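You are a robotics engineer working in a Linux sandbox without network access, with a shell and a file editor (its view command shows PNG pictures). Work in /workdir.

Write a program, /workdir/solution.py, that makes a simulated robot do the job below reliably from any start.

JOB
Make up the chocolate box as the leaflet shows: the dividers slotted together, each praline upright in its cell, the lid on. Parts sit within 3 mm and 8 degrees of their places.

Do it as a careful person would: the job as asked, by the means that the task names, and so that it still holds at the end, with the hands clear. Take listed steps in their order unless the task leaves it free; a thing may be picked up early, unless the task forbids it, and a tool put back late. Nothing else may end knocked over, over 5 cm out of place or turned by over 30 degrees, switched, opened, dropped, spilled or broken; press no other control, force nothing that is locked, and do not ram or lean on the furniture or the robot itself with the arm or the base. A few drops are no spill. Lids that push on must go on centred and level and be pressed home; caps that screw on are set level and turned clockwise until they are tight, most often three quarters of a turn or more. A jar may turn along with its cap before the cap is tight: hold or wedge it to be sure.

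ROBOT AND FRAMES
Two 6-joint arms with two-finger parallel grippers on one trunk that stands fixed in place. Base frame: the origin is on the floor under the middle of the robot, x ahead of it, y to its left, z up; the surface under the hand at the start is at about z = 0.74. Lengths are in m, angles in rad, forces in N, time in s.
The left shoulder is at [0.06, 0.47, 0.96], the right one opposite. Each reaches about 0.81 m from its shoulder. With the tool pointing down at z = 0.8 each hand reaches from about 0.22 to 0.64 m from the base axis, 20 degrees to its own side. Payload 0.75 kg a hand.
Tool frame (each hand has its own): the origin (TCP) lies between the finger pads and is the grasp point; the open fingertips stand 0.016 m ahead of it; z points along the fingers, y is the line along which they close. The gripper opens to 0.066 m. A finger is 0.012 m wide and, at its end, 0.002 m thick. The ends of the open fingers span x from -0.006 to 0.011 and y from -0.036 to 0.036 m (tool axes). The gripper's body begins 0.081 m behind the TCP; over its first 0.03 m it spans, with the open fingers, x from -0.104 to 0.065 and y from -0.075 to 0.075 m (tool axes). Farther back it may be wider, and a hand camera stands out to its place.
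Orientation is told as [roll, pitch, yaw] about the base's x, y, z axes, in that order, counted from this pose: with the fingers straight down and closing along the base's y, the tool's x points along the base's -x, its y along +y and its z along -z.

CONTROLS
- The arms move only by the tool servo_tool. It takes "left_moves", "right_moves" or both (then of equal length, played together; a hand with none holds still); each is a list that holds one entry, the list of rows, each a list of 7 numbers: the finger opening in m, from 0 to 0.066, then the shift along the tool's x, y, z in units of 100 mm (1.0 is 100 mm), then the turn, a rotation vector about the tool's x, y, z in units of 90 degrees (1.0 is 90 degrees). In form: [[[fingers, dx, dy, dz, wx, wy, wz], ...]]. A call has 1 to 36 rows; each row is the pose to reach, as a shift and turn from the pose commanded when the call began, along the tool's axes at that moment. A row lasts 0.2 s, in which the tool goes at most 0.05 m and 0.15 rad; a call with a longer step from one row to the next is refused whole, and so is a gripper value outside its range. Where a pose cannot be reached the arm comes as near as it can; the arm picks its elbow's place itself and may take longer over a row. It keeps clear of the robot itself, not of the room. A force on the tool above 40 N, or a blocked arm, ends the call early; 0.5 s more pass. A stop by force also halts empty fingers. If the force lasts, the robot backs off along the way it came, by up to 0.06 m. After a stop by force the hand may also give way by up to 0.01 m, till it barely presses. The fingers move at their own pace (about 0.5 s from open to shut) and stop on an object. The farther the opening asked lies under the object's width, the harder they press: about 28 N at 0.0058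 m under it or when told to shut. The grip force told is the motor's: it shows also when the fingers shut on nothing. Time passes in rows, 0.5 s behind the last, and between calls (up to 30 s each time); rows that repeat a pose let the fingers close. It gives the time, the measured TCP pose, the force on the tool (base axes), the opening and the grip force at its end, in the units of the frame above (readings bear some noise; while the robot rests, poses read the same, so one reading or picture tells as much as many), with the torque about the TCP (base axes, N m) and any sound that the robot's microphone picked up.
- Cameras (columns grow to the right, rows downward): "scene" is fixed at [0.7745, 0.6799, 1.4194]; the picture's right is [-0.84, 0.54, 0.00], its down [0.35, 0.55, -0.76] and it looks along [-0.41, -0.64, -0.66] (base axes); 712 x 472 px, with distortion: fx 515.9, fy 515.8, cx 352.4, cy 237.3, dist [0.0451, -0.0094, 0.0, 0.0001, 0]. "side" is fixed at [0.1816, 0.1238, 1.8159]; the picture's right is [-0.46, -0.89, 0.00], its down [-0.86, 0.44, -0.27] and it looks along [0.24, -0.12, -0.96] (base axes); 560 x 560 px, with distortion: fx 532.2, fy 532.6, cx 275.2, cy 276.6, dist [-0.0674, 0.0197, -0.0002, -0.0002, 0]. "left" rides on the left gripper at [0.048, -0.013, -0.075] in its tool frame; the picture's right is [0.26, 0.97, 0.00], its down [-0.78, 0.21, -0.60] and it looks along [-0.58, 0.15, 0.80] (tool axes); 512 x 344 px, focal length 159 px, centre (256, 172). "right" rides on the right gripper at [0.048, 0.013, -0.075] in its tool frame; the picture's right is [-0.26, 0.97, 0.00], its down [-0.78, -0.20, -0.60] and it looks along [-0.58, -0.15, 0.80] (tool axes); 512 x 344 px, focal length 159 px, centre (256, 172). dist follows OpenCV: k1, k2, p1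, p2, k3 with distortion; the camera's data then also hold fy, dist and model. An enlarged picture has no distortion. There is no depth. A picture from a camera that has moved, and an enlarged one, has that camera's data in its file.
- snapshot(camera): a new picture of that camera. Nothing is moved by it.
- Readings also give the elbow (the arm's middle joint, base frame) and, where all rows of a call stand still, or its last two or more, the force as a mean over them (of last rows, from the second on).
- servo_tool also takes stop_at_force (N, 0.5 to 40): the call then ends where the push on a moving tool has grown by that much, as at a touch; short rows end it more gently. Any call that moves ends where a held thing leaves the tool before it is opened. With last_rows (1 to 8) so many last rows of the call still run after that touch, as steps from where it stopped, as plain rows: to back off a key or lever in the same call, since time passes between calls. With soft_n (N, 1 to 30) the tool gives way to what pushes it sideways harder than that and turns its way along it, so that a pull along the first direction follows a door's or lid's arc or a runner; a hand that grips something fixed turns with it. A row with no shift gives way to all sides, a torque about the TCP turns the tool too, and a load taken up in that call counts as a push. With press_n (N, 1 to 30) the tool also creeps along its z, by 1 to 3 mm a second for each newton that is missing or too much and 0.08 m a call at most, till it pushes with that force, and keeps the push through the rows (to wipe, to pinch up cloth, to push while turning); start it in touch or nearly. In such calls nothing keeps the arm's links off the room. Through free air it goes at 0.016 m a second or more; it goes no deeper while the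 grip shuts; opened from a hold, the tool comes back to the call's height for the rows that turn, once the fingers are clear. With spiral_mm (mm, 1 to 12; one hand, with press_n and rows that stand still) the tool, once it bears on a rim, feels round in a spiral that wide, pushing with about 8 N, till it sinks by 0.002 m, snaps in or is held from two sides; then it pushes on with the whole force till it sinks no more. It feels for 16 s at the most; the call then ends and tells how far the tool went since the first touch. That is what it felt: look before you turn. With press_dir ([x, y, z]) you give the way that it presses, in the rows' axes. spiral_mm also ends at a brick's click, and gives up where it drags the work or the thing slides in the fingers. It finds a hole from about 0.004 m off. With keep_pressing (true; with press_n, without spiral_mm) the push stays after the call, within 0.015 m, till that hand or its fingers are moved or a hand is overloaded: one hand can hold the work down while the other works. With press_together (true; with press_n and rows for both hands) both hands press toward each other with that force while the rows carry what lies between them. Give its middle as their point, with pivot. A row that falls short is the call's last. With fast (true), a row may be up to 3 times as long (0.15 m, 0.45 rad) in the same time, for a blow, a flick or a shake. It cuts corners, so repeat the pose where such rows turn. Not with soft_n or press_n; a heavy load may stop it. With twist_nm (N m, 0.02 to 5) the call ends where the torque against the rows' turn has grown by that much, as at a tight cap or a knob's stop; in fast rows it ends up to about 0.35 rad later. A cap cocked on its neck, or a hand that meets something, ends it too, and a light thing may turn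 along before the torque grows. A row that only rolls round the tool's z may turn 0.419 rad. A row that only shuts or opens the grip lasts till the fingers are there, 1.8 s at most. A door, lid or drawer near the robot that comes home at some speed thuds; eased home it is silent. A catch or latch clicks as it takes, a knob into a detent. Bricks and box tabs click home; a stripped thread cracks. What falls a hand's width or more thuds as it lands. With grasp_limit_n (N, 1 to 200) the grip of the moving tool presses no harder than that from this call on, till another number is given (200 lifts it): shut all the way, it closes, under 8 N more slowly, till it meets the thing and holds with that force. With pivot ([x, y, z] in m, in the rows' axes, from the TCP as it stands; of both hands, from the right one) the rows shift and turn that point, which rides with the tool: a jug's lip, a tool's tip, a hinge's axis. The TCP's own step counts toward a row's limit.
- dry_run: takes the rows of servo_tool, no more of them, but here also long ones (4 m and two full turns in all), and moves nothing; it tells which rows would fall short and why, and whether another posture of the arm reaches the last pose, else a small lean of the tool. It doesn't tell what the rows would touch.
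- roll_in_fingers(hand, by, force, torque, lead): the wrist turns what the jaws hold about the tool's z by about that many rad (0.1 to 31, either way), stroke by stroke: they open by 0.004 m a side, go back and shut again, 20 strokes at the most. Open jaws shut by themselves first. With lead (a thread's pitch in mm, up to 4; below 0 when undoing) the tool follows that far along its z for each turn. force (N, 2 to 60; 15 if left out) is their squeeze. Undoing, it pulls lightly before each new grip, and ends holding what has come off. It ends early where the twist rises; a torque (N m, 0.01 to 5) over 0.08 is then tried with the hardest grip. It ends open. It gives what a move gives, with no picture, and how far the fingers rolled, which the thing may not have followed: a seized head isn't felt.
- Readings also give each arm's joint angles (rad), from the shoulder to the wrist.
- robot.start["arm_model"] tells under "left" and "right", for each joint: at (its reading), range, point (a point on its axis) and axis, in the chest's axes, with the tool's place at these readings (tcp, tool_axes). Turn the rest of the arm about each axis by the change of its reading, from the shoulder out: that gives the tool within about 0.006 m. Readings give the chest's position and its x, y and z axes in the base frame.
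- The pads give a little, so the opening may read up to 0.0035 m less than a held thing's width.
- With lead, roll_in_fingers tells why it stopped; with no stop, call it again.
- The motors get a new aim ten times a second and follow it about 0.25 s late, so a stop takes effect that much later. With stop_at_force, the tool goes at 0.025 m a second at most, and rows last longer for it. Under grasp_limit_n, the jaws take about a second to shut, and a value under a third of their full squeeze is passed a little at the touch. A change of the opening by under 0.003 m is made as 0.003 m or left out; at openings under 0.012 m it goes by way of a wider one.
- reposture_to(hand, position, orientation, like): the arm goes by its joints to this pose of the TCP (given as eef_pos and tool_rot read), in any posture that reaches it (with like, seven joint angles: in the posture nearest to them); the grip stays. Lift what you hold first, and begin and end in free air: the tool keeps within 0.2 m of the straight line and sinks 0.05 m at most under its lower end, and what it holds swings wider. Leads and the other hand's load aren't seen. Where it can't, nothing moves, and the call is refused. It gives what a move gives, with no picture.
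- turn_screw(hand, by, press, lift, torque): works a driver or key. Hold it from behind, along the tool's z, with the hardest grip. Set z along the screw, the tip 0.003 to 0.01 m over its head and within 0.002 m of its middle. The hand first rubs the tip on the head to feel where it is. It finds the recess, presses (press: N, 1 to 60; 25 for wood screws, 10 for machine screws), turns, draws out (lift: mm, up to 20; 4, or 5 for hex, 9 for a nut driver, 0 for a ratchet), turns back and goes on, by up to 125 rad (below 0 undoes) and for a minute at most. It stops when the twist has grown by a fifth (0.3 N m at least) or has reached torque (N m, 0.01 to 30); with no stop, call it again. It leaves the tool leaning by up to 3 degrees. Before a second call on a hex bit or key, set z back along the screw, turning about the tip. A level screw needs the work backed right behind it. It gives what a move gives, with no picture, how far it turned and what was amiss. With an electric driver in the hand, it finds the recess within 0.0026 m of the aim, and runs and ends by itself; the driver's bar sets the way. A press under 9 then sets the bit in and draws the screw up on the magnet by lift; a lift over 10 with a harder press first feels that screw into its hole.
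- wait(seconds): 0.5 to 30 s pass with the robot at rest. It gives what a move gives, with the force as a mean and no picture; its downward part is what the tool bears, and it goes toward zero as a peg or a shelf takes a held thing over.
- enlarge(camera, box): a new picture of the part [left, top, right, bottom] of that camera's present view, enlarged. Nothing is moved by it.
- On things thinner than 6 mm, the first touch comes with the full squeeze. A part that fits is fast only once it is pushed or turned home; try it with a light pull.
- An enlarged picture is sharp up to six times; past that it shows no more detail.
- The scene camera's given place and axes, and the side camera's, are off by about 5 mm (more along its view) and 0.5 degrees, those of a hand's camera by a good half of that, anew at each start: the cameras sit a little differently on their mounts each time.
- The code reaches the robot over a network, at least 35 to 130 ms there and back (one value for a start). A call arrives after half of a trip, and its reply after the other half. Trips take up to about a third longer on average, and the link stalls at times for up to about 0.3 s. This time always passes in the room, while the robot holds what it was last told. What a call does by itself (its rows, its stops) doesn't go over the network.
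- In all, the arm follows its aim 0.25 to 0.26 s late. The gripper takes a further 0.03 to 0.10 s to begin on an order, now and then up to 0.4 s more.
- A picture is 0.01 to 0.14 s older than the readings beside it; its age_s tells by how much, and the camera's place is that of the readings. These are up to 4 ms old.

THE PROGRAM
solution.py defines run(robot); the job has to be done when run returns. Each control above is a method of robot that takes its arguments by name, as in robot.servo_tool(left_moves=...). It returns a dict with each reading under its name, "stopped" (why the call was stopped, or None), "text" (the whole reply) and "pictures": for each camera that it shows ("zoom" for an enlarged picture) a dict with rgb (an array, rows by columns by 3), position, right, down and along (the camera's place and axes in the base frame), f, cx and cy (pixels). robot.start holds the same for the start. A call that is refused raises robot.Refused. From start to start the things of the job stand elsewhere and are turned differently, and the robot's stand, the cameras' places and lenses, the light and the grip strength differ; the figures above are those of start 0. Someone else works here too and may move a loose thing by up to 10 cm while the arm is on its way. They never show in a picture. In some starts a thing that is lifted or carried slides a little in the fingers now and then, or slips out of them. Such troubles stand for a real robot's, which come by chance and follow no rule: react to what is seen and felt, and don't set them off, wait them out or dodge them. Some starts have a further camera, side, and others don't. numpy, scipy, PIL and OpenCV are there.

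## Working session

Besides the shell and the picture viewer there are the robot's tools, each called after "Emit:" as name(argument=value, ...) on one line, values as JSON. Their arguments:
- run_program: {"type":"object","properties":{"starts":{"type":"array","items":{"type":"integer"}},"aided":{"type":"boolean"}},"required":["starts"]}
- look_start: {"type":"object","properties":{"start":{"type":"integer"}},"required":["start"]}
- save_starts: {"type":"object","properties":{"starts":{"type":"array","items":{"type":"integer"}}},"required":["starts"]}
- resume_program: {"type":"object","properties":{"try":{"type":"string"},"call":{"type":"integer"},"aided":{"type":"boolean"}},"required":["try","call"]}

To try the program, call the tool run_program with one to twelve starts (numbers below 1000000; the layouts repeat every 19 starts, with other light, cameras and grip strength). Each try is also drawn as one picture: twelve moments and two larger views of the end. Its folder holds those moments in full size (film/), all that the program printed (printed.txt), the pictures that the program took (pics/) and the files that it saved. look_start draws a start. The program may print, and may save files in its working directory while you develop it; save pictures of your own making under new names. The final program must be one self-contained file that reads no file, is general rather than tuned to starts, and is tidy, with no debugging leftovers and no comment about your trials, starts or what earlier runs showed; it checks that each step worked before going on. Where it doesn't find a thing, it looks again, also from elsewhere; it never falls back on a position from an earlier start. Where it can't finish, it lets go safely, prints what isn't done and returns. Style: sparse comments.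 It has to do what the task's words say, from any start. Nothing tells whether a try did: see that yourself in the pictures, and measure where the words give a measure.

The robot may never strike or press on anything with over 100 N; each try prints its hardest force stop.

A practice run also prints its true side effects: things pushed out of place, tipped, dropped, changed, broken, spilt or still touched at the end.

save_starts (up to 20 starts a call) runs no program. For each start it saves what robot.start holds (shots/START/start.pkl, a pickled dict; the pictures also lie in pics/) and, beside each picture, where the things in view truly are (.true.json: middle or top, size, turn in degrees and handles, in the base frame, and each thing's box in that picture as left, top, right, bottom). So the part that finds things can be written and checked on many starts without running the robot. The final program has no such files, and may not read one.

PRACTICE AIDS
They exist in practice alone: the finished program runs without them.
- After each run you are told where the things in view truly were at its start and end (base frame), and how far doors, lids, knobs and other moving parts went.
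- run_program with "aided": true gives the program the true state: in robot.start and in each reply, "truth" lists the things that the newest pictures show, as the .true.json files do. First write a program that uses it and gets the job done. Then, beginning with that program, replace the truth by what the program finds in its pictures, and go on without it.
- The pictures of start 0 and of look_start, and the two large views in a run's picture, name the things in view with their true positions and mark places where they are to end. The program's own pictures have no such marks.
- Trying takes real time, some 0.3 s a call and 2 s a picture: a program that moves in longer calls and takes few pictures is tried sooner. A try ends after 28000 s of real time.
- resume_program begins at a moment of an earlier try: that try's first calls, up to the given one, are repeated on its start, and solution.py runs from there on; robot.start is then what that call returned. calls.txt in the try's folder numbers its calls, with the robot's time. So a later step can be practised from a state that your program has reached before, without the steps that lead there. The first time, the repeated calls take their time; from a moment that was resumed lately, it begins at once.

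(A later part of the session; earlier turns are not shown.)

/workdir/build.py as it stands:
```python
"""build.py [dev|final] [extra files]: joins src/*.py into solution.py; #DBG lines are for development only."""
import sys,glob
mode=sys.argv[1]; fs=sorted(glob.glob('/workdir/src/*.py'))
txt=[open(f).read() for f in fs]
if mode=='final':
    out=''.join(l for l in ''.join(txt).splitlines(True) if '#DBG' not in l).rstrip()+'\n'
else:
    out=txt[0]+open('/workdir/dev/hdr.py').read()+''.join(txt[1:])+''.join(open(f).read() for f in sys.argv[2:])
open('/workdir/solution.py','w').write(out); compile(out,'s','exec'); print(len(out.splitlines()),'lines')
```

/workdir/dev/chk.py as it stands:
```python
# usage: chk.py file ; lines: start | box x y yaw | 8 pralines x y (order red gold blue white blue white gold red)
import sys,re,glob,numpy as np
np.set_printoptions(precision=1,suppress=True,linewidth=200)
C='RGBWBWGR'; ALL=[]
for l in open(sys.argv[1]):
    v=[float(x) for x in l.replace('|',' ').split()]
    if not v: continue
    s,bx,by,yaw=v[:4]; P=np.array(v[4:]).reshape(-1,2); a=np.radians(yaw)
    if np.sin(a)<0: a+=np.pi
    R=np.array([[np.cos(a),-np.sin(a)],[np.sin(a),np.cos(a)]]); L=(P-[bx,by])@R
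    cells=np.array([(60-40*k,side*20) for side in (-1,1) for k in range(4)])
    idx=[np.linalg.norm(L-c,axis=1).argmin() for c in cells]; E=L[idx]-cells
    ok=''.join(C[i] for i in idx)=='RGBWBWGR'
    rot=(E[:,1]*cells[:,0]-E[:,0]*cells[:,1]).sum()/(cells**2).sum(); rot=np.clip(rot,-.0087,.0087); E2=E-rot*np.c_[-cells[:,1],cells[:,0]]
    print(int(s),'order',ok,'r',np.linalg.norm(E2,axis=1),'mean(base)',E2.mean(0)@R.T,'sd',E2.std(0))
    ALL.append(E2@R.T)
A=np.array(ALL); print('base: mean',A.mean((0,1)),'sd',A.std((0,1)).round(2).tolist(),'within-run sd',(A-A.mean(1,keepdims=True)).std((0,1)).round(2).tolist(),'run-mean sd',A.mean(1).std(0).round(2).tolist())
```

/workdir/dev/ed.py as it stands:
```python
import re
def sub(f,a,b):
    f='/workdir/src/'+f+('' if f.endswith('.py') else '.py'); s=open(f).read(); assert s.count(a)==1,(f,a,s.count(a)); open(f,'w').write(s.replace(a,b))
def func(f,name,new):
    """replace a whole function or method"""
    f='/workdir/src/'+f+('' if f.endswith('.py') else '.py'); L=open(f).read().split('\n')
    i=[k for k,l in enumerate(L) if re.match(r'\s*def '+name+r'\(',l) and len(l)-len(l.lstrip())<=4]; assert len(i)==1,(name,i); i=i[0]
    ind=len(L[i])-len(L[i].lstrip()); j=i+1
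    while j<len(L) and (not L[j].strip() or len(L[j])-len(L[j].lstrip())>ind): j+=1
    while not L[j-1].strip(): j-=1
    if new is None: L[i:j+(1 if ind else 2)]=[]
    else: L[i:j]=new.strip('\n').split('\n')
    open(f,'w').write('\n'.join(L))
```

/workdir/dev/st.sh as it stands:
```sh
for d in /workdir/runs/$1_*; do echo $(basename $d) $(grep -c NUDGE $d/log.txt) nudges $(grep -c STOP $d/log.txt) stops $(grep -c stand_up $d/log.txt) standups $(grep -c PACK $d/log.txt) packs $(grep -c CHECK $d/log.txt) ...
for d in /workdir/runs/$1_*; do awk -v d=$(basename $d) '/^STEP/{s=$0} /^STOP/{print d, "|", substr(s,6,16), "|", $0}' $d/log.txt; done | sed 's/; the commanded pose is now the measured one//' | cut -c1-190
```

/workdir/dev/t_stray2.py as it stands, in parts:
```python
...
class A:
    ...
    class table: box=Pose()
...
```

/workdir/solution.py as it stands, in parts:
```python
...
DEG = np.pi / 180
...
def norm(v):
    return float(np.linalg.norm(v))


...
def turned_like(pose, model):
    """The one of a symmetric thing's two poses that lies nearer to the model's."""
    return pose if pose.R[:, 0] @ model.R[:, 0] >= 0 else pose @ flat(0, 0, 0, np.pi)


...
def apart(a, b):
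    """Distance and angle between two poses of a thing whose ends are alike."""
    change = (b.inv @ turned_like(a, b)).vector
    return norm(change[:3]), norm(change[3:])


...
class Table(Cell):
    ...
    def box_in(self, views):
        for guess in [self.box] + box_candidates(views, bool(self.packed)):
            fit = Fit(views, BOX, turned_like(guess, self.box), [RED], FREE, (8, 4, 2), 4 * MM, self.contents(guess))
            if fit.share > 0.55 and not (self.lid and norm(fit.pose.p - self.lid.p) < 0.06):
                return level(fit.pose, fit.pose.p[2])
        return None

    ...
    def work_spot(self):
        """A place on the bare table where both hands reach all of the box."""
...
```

```bash
cd /workdir && for s in 304 301 302; do echo "== $s"; awk '/^(DROP|FORCED|ROOM|PICK_OUT|IN_THE|MAKE|STOP|stand_up|STRAY)/{print "  "$0} /^examine/{ if ($(NF)>0.2 ) print "    "$0 }' runs/055_start$s/log.txt | tail -n +9 | cut -c1-170; done; bash dev/st.sh 055
cat > dev/r055.txt <<'EOF'
246 389 86 149 | 432 39 382 113 417 93 362 79 328 100 451 73 396 59 348 134
301 409 113 151 | 367 159 402 140 348 125 472 100 437 120 383 105 416 85 452 66
302 271 47 -82 | 260 -15 288 70 244 103 299 -10 293 30 251 64 256 25 284 109
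306 343 40 -67 | 348 -23 332 14 368 30 384 -8 302 89 318 51 354 67 339 103
308 378 90 127 | 397 30 381 117 406 86 430 54 327 126 351 95 374 63 357 149
309 357 39 -7 | 415 11 375 17 380 54 336 21 296 25 419 51 339 60 301 65
310 368 41 -91 | 389 100 389 60 348 101 349 60 387 21 387 -20 348 22 348 -19
EOF
python3 dev/chk.py dev/r055.txt
```

```text
== 304
  DROP 0 1 [-97.   5.   0.]
    examine [123, 124] [318. 124. 754.] 1 [317.83 123.25 751.46] 8 0.96 0.52
  DROP 2 3 [95. 39.  0.]
    examine [137, 138] [348. -68. 754.] 3 [348.45 -66.42 751.04] 5 0.74 0.55
  DROP 4 3 [-95.   5.   0.]
  STRAY [203, 205] [] ('TRUE', [('blue', [-96.0, 6.0, 32.0], 0), ('red ', [-94.0, 4.0, 10.0], 0)])
  stand_up 24 [105.  10.  35.] [ 456. -212.  746.]
    examine [216, 217] [ 456. -212.  757.] 2 [ 453.26 -214.25  756.85] 1 0.93 0.71
    examine [219, 220] [ 454. -216.  754.] 2 [ 453.44 -214.15  756.46] 4 0.97 0.76
    examine [221, 222] [ 524. -280.  754.] 4 [ 522.   -280.75  756.7 ] 2 0.86 0.71
    examine [223, 224] [322. 136. 754.] 3 [319.19 124.3  773.26] 2 1.0 0.8
    examine [249, 250] [320. 126. 754.] 3 [319.46 124.27 772.18] 4 0.98 0.62
== 301
  DROP 0 1 [-35.  57.   0.]
    examine [123, 124] [360.  62. 754.] 1 [359.95  64.75 751.99] 5 0.92 0.53
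  DROP 2 3 [95. 18.  0.]
    examine [137, 138] [324. -60. 754.] 3 [325.92 -60.08 750.59] 16 0.78 0.49
  stand_up 16 [98. 20.  5.] [ 376. -168.  746.]
    examine [150, 151] [ 376. -168.  757.] 3 [ 374.5  -168.89  755.98] 0 0.84 0.64
  DROP 4 3 [36. 57.  0.]
    examine [154, 155] [360.  -4. 754.] 3 [360.42  -1.71 751.81] 12 0.73 0.56
  stand_up 0 [  0. -10. -10.] [ 376. -168.  746.]
    examine [157, 158] [ 376. -168.  757.] 3 [ 375.8  -169.23  756.25] 0 0.84 0.64
  DROP 6 2 [98.  4.  0.]
    examine [171, 172] [312. -62. 754.] 2 [312.4  -60.69 750.19] 3 0.87 0.61
  FORCED MAKE_ROOM <[306.   35.4 734.8] [  0.    0.  -89.7]> <[400. 120. 740.] [  0.   0. 150.]>
  ROOM MADE <[402.2 121.1 739.8] [ -0.1   0.  -29.7]>
  DROP 7 1 [ 97. -24.   0.]
    examine [185, 186] [476.  50. 754.] 1 [481.44  54.07 751.6 ] 4 0.91 0.67
  PICK_OUT left 1 [103.32 -22.91  16.1 ] 0 [-10.   0.] 0.0
    examine [188, 189] [336.  30. 751.] 1 [334.33  35.9  750.79] 4 0.89 0.73
== 302
  DROP 0 1 [ 95. -21.   0.]
    examine [129, 130] [312. -56. 754.] 1 [313.79 -54.66 750.27] 3 0.88 0.6
  DROP 2 3 [ 97. -29.   0.]
    examine [143, 144] [282. -76. 754.] 3 [282.32 -73.28 751.58] 141 0.83 0.59
  stand_up 141 [ 22.   0. -40.] [ 376. -236.  746.]
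    examine [156, 157] [ 376. -236.  757.] 3 [ 380.24 -229.81  760.39] 75 0.9 0.74
  stand_up 75 [ 68.  35. -40.] [ 376. -236.  746.]
    examine [159, 160] [ 376. -236.  757.] 3 [ 375.7  -235.56  757.66] 4 0.72 0.63
  DROP 4 3 [-96.   1.   0.]
    examine [163, 164] [262. 128. 754.] 3 [261.08 127.65 751.17] 11 0.73 0.47
  PICK_OUT left 3 [-98.09   0.49  15.67] 0 [  0. -10.] 0.0
    examine [166, 167] [404.  78. 751.] 3 [406.83  81.08 750.98] 2 0.8 0.77
  DROP 6 2 [74. 57.  0.]
    examine [180, 181] [392.   4. 754.] 2 [394.2    3.71 751.18] 2 0.79 0.59
  FORCED MAKE_ROOM <[308.9  52.6 737.1] [  0.    0.  -68.1]> <[270.  54. 740.] [ 0.   0.  97.5]>
  ROOM MADE <[271.1  53.2 739.9] [ -0.3  -0.2 -82.4]>
  DROP 7 1 [95. 29.  0.]
    examine [194, 195] [316. -36. 754.] 1 [316.35 -33.59 751.63] 24 0.86 0.4
  stand_up 24 [90. 20. -5.] [ 376. -236.  746.]
    examine [197, 198] [ 376. -236.  757.] 1 [ 368.29 -240.21  757.17] 5 0.81 0.75
055_start246 0 nudges 1 stops 4 standups 13 packs 4 checks 1 lid 2 carry 4 pinched 0 squared
055_start301 0 nudges 0 stops 2 standups 13 packs 4 checks 1 lid 2 carry 4 pinched 0 squared
055_start302 0 nudges 0 stops 3 standups 13 packs 5 checks 1 lid 2 carry 5 pinched 0 squared
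055_start304 0 nudges 0 stops 1 standups 7 packs 4 checks 0 lid 1 carry 4 pinched 0 squared
055_start306 1 nudges 0 stops 4 standups 14 packs 4 checks 1 lid 2 carry 4 pinched 0 squared
055_start308 0 nudges 0 stops 0 standups 13 packs 4 checks 1 lid 2 carry 4 pinched 0 squared
055_start309 1 nudges 0 stops 2 standups 14 packs 4 checks 1 lid 2 carry 4 pinched 0 squared
055_start310 0 nudges 0 stops 5 standups 13 packs 4 checks 1 lid 2 carry 4 pinched 0 squared
055_start246 | the pralines 409 | STOP right stopped in row 7 (right hand): the held thing left the tool [4.1 3.9 0.7] 750.6 <[380.4 -32.6 825.5] [-89.3 136.3  15.8]>
246 order True r [0.6 0.4 0.6 0.3 1.2 0.4 0.4 1.6] mean(base) [0.5 0.3] sd [0.3 0.5]
301 order True r [1.  0.6 0.9 1.3 1.1 1.3 0.9 0.6] mean(base) [ 0.6 -0.5] sd [0.4 0.4]
302 order True r [1.1 0.6 0.5 0.3 1.1 2.5 2.2 0.9] mean(base) [0.9 0. ] sd [0.4 1. ]
306 order True r [0.5 0.9 1.4 0.5 1.3 1.1 0.2 0.5] mean(base) [0.1 0.4] sd [0.5 0.6]
308 order True r [1.5 1.4 0.  0.1 1.  1.4 1.  0.9] mean(base) [-0.1  0. ] sd [0.4 1. ]
309 order True r [1.5 1.3 2.7 0.9 1.5 1.3 0.5 1.4] mean(base) [ 0.6 -1. ] sd [0.5 0.7]
310 order True r [0.8 1.1 0.8 0.8 0.8 1.5 0.8 0.8] mean(base) [ 0.1 -0.4] sd [0.6 0.6]
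base: mean [ 0.4 -0.2] sd [0.74, 0.7] within-run sd [0.67, 0.54] run-mean sd [0.33, 0.44]
```

```bash
cd /workdir && grep -n "apart(" src/*.py | cut -c1-170; grep -n "box_in(" src/*.py | cut -c1-150; cat src/75_dividers.py
```

```text
src/70_table.py:14:def apart(a, b):
src/70_table.py:201:                distance, angle = apart(self.box, self.spot)
src/70_table.py:220:                        cost += abs(wrap(goal.yaw - self.box.yaw)) + 50 * (apart(goal, spot)[0] > 0.01)
src/80_pralines.py:212:        if apart(table.box, table.work_spot())[0] < 0.015:
src/70_table.py:104:    def box_in(self, views):
src/70_table.py:113:            guess = self.box_in(views)
src/80_pralines.py:113:            table.box = table.box_in(views) or table.box
# ---------------------------------------------------------------- dividers

LONG_PLACE = flat(0, 0, FLOOR, 0)
SHORT_PLACES = [flat(x * MM, 0, FLOOR, np.pi / 2) for x in (0, 40, -40)]
IN_HOLDER = (1 * MM, 2 * MM, 0.5 * MM, 1.5 * DEG, 0.1 * DEG, 1.5 * DEG)
IN_HAND = (4 * MM, 0.5 * MM, 4 * MM, 0.15 * DEG, 4 * DEG, 0.5 * DEG)
KNOWN_IN_HAND = (0.3 * MM, 0.4 * MM, 0.2 * MM, 0.3 * DEG, 0.2 * DEG, 0.4 * DEG)
IN_BOX = (0.5 * MM, 3 * MM, 3 * MM, 2 * DEG, 1 * DEG, 3 * DEG)
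ON_FLOOR = (0.5 * MM, 2 * MM, 0.3 * MM, 1 * DEG, 0.2 * DEG, 2 * DEG)
ENTRY = RIM - FLOOR


def shifted(pose, lengthwise=(0,), up=(0,), pitches=(0,)):
    return [pose @ moved([0, 0, 0, 0, pitch * DEG, 0]) @ Pose([x * MM, 0, z * MM])
            for pitch in pitches for x in lengthwise for z in up]


def drawn_to_end(view, pose):
    """A short divider's pose, slid lengthwise to where the view shows its nearer end."""
    shifts, end = np.arange(-20, 20, 0.05) * MM, np.sign((pose.inv @ view.pose.p)[0]) * SHORT.length / 2 * MM
    at, beyond = view.project(pose @ [[x, 0, DIVIDER_HEIGHT] for x in (end, end + np.sign(end) * MM)])
    scale = norm(beyond - at)
    edge, found = find_edges(view, at[None], (beyond - at)[None] / scale, GOLD, 14 * scale)
    misses = view.project(pose @ [[end + x, 0, DIVIDER_HEIGHT] for x in shifts]) - edge
    return pose @ Pose([shifts[np.linalg.norm(misses, axis=1).argmin()] * found[0], 0, 0])


class DividerStep:
    """The left hand sets one divider, watched by the right hand's camera."""

    def __init__(self, table, kind, place):
        self.table, self.arm, self.kind, self.place = table, table.left, kind, place
        self.held, self.inside, self.lost_at = None, False, None
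        self.strict, self.bias, self.along, self.depth, self.skew = 3, np.zeros(3), kind.along, kind.depth, kind.skew

    def run(self):
        for _ in range(16):
            try:
                if self.holds():
                    if self.enter():
                        self.seat()
                elif not self.inside:
                    self.fetch()
                elif self.correct():
                    return self.table.packed.append((self.kind, self.place))
            except Stopped:
                self.lost_at = self.arm.pose.p
        raise Trouble("a divider could not be set")

    def grasp(self, pose):
        arm = self.arm
        tool = level(pose, pose.p[2]) @ pinch(self.along, 0, DIVIDER_HEIGHT - self.depth, 0)
        lean = np.clip((arm.stretch(tool) - 0.58) / 0.2, 0, 0.07)
        R = turn(np.cross(tool.p - arm.chain.shoulder, UP) / arm.stretch(tool) * lean)
        return Pose(tool @ [0, 0, TIP], R @ tool.R) @ Pose([0, 0, -TIP])

    def handy(self, pose):
        """The way round in which the hand best reaches it."""
        ways = [way for way in both_ways(pose) if self.arm.can(self.grasp(way) + UP * 0.04, 0.6)]
        if not ways:
            raise Trouble("a divider is out of reach")
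        return min(ways, key=lambda way: abs(wrap(way.yaw - self.arm.bearing(way.p))))

    def pinch(self, pose):
        arm, goal = self.arm, self.grasp(pose)
        arm.opening = 0.016
        arm.line(goal + UP * 0.012, goal, step=0.006)
        arm.trim(goal, (0, 0, TIP), (0.8, 0.8, 1.2), 8)
        x, _, z = goal.R.T @ level(pose, 0).R[:, 0]
        self.held = Pose((arm.pose.inv @ pose).p * [1, 0, 1], turn([0, np.arctan2(-z, x), 0]))
        arm.grip(0, grasp_limit_n=200)
        log('pinched',round(arm.gap*1e3,2),arm.pose.inv@pose)  #DBG
        return self.holds()

    def holds(self):
        return self.arm.opening == 0 and 0.2 * MM < self.arm.gap < 3.5 * MM

    def let_go(self):
        arm = self.arm
        arm.grip(0.014)
        arm.line(arm.pose + UP * 0.016, arm.pose + UP * 0.046, step=0.008)

    def fetch(self):
        table, arm, kind = self.table, self.arm, self.kind
        if self.lost_at is not None or not table.dividers[kind]:
            self.search(arm.chain.shoulder + [0.38, -0.15, 0] if self.lost_at is None else self.lost_at)
        pose = self.handy(table.dividers[kind].pop())
        self.lost_at = pose.p
        arm.opening = 0.036
        table.travel(arm, self.grasp(pose) + UP * 0.05)
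        for shifts, sigma, reach in ((range(-21, 22, 7), STANDING, (8, 4, 2, 1)), ((0,), IN_HOLDER, (3, 1.5, 1))):
            view = table.zoom(arm, corners(kind, pose), (8 + max(shifts)) * MM)
            fit = Fit.best([view], [*kind, *kind.holder], shifted(pose, shifts), [SHINE, GOLD], sigma, reach)
            log('close',view.n,fit.pose,round(fit.share,2),fit.count); keep(view,[(kind,fit.pose)],[fit])  #DBG
            if fit.share < 0.4:
                return
            pose = fit.pose
            arm.line(self.grasp(pose) + UP * 0.02, step=0.01)
        if self.pinch(pose):
            arm.line(arm.pose + UP * 0.012, step=0.006)
        else:
            self.let_go()

    def search(self, near):
        self.arm.opening = WIDE
        for views in self.table.searches(self.arm, np.r_[near[:2], TABLE]):
            self.table.find_dividers(views, self.kind)
            if self.table.dividers[self.kind]:
                return self.table.station()
        raise Trouble("a divider is not found")

    def tool(self, height, askew=0):
        return self.table.box @ (self.place + self.bias) @ flat(0, 0, height, askew * self.skew) @ self.held.inv

    def fit(self, views, guesses, sigma):
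        table = self.table
        others = [(BOX, table.box)] + [(kind, table.box @ place) for kind, place in table.packed
                                       if kind is not self.kind or norm(place.p - self.place.p) > MM]
        fit = Fit.best(views, self.kind, guesses, [SHINE, GOLD], sigma, others=others)
        log('  fit: hand',self.arm.pose.inv@fit.pose,'place',(table.box@self.place).inv@turned_like(fit.pose,table.box@self.place),round(fit.share,2),fit.count,self.arm.force); [keep(v,[(self.kind,fit.pose)],[fit]) for v in views]  #DBG
        return fit

    def measure(self, sigma):
        """Measures the box and the divider in the hand; tells whether both were seen."""
        guess = self.arm.pose @ self.held
        views = self.table.watch([(self.kind, guess)])
        if not views:
            return False
        fit = self.fit_held(views, [guess], sigma)
        if sigma is IN_HAND and fit.share < (0.75 if self.kind is LONG else 0.6):
            lengthwise = (-12, -6, 0, 6, 12) if self.kind is LONG else (0,)
            slid = self.fit_held(views, shifted(guess, lengthwise, (0, -5, 5), (-8, 0, 8)), sigma)
            fit = slid if slid.share > fit.share + 0.05 else fit
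        if fit.share > 0.4:
            self.held = self.arm.pose.inv @ fit.pose
        if self.kind is SHORT:
            self.find_slot(views)
        return True

    def fit_held(self, views, guesses, sigma):
        if self.kind is SHORT:
            sigma = (0.2 * MM, *sigma[1:])
            guesses = [drawn_to_end(views[0], self.fit(views, guesses, sigma).pose)]
        return self.fit(views, guesses, sigma)

    def find_slot(self, views):
        """Shifts the aim toward where the long divider stands."""
        table = self.table
        others = [(BOX, table.box), (SHORT, self.arm.pose @ self.held)] + table.contents(table.box)[1:]
        fit = Fit(views, LONG, table.box @ LONG_PLACE, [SHINE, GOLD], ON_FLOOR, (3, 1.5, 1), others=others)
        slot = table.box.inv @ fit.pose @ [self.place.p[0], 0, DIVIDER_HEIGHT / 2]
        log('  slot',slot*1e3,round(fit.share,2),fit.count); [keep(v,[(LONG,fit.pose)],[fit]) for v in views]  #DBG
        if fit.share > 0.5:
            self.bias = np.clip(slot - self.place.p, -1.2 * MM, 1.2 * MM) * [0.5, 1, 0]

    def choose_way(self):
        """Which way round and askew it enters: within reach, and with its face toward the watching camera."""
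        arm, sight, options = self.arm, self.table.right.camera.p - self.table.box @ self.place.p, []
        for self.place, self.skew in product(both_ways(self.place), (self.kind.skew, -self.kind.skew)):
            if all(arm.can(self.tool(0.04, askew), 0.595) for askew in (0, 1)):
                tool, face_on = self.tool(0), abs(self.tool(0, 1).R[:, 1] @ sight)
                options.append((arm.stretch(tool) - 0.02 * (tool.R[:, 0] @ sight + face_on), self.place, self.skew))
        if not options:
            raise Trouble("the box is out of reach")
        _, self.place, self.skew = min(options, key=lambda option: option[0])

    def aim(self, height, askew, within):
        """Tells whether it got there; it backs off from what it lands on."""
        arm, goal, middle = self.arm, self.tool(height, askew), self.held @ [0, 0, DIVIDER_HEIGHT / 2]
        arm.line(goal, step=0.004)
        if (arm.pose @ middle - goal @ middle)[2] > 4.5 * MM:
            log('  blocked',height,goal.inv@arm.pose,arm.force)  #DBG
            arm.line(arm.pose + UP * 0.004)
            return False
        arm.trim(goal, middle, within)
        return True

    def enter(self):
        """Lowers the divider askew between the walls and turns it straight there; tells whether it got in."""
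        table, arm = self.table, self.arm
        low = 0.005 if self.kind is LONG else ENTRY - 0.003
        self.choose_way()
        table.travel(arm, self.tool(ENTRY + 0.012, 1))
        if not self.measure(IN_HAND):
            table.recover_box()
            return False
        self.inside = True
        hover = partial(self.aim, ENTRY + 0.003, 1, (1.2, 1.2, 1.5))
        return (hover() and self.measure(IN_HAND) and hover()
                and self.aim(low, 1, (0.9, 0.9, 1)) and self.aim(low, 0, (0.8, 0.8, 1.2)))

    def height(self):
        return ((self.table.box @ self.place).inv @ self.arm.pose @ self.held).p[2]

    def seat(self):
        """Lowers it to the floor, a short one through the slots, and lets go; if it lands on something, lifts it out."""
        arm = self.arm
        above = 0.0015 if self.kind is LONG else 0.0125
        for _ in range(4):
            arm.line(self.tool(above + 0.001), step=0.004)
            if self.height() > above + 0.006:
                log('  ON TOP',self.height(),arm.force)  #DBG
                return arm.line(arm.pose + UP * 0.025, step=0.005)
            self.measure(KNOWN_IN_HAND)
            if self.aim(above, 0, (0.6, 0.6, 1.2)) and self.kind is SHORT:
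                arm.line(self.tool(0.006), step=0.003)
                log('  mouth',(self.table.box @ self.place).inv @ arm.pose @ self.held,arm.force)  #DBG
                arm.trim(self.tool(0.005), self.held.p, (1.2, 1.2, 1.8), 6)
                if self.height() < 0.008:
                    arm.line(self.tool(0.001), step=0.003)
            log('  seat',_,(self.table.box @ self.place).inv @ arm.pose @ self.held,arm.force,round(arm.gap*1e3,2))  #DBG
            if not self.holds() or self.height() < 0.0075:
                break
        return self.let_go() if not self.holds() or self.height() < 0.016 else arm.line(arm.pose + UP * 0.025, step=0.005)

    def outlooks(self):
        box = self.table.box
        above, aside = self.grasp(self.handy(box @ self.place)) + UP * 0.046, box.R[:, 0] * 0.055 * (self.kind is SHORT)
        return sorted([above + aside, above + -aside], key=self.arm.stretch) + [above]

    def inspect(self):
        """Where the divider stands, from its place; None if it shows neither from close by nor from farther off."""
        table = self.table
        for poses in (self.outlooks, lambda: [table.viewpoint(self.arm, table.box.p, 0.2, side) for side in (0.4, -0.4, 0)]):
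            views = table.overlook(poses, [(self.kind, self.place)])
            place = table.box @ self.place
            turned = [place @ flat(0, 0, 0, angle * DEG) for angle in (-13, -6, 6, 13) if self.kind is SHORT]
            fit = self.fit(views, shifted(place, up=(0, 5, 10)) + turned, IN_BOX)
            if fit.share > 0.5:
                return place.inv @ fit.pose
        return None

    def correct(self):
        """Tells whether the divider sits in its place; if it is off, sets it anew."""
        miss = self.inspect()
        if miss is None:
            raise Trouble("a divider is not seen standing in the box")
        aside = max(abs((miss @ [x, 0, 0.01])[1]) for x in (-0.04, 0.04))
        log(' CHECK',self.kind.length,miss,round(aside*1e3,1))  #DBG
        centred = self.kind is SHORT or aside < 1.4 * MM and (abs((miss @ [0, 0, 0.01])[1]) < 0.8 * MM or self.strict <= 0)
        if centred and aside < 2.5 * MM and miss.p[2] < 2 * MM and miss.tilt < 6 * DEG:
            return True
        self.strict -= 1
        pose = self.handy(self.table.box @ self.place @ miss)
        self.place = turned_like(self.place, self.table.box.inv @ pose)
        self.table.travel(self.arm, self.grasp(pose) + UP * 0.03)
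        if self.pinch(pose):
            self.seat()
        else:
            self.let_go()
        return False

    def straighten(self):
        """Squares a short divider again that has turned during packing; there is little room between the pralines."""
        arm, self.along, self.depth = self.arm, 10 * MM, 4.5 * MM
        for _ in range(3):
            miss = self.inspect()
            log(' SQUARE',miss,true_miss(self.table,0,self.place))  #DBG
            if miss is None or abs(miss.yaw) < 4 * DEG:
                return
            goal = self.grasp(self.handy(self.table.box @ self.place))
            arm.opening = 0.0122
            self.table.travel(arm, goal + UP * 0.03)
            for pose in (goal + UP * 0.009, goal):
                arm.line(pose, step=0.005)
                arm.trim(pose, (0, 0, TIP), (0.8, 0.6, 1), 10)
            arm.grip(0, grasp_limit_n=200)
            log('  squared',arm.gap,goal.inv@arm.pose)  #DBG
            arm.grip(0.0122)
            arm.line(arm.pose + UP * 0.016, arm.pose + UP * 0.046, step=0.008)
```

```bash
cd /workdir/dev && cat > e_alike.py <<'EOF'
from ed import *
func('70_table','apart','''
def alike(a, b):
    """Whether two poses of the box are much the same, whichever way round it is."""
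    change = (b.inv @ turned_like(a, b)).vector
    return norm(change[:3]) < 0.012 and norm(change[3:]) < 6 * DEG
''')
sub('70_table','''                distance, angle = apart(self.box, self.spot)
                if distance < 0.012 and angle < 6 * DEG:
''','''                if alike(self.box, self.spot):
''')
sub('70_table','50 * (apart(goal, spot)[0] > 0.01)','50 * (not alike(goal, spot))')
sub('80_pralines','if apart(table.box, table.work_spot())[0] < 0.015:','if alike(table.box, table.work_spot()):')
sub('80_pralines','''            table.box = table.box_in(views) or table.box
''','''            box = table.box_in(views)
            if box and not alike(box, table.box):
                table.box = box
''')
EOF
python3 e_alike.py && cd .. && cp -r src src_v17 && python3 build.py final && awk 'length>125' solution.py; python3 -m pyflakes solution.py 2>&1 | head; cp solution.py final_v3.py; python3 build.py dev
```

```text
2355 lines
python3.13: No module named pyflakes
2456 lines
```

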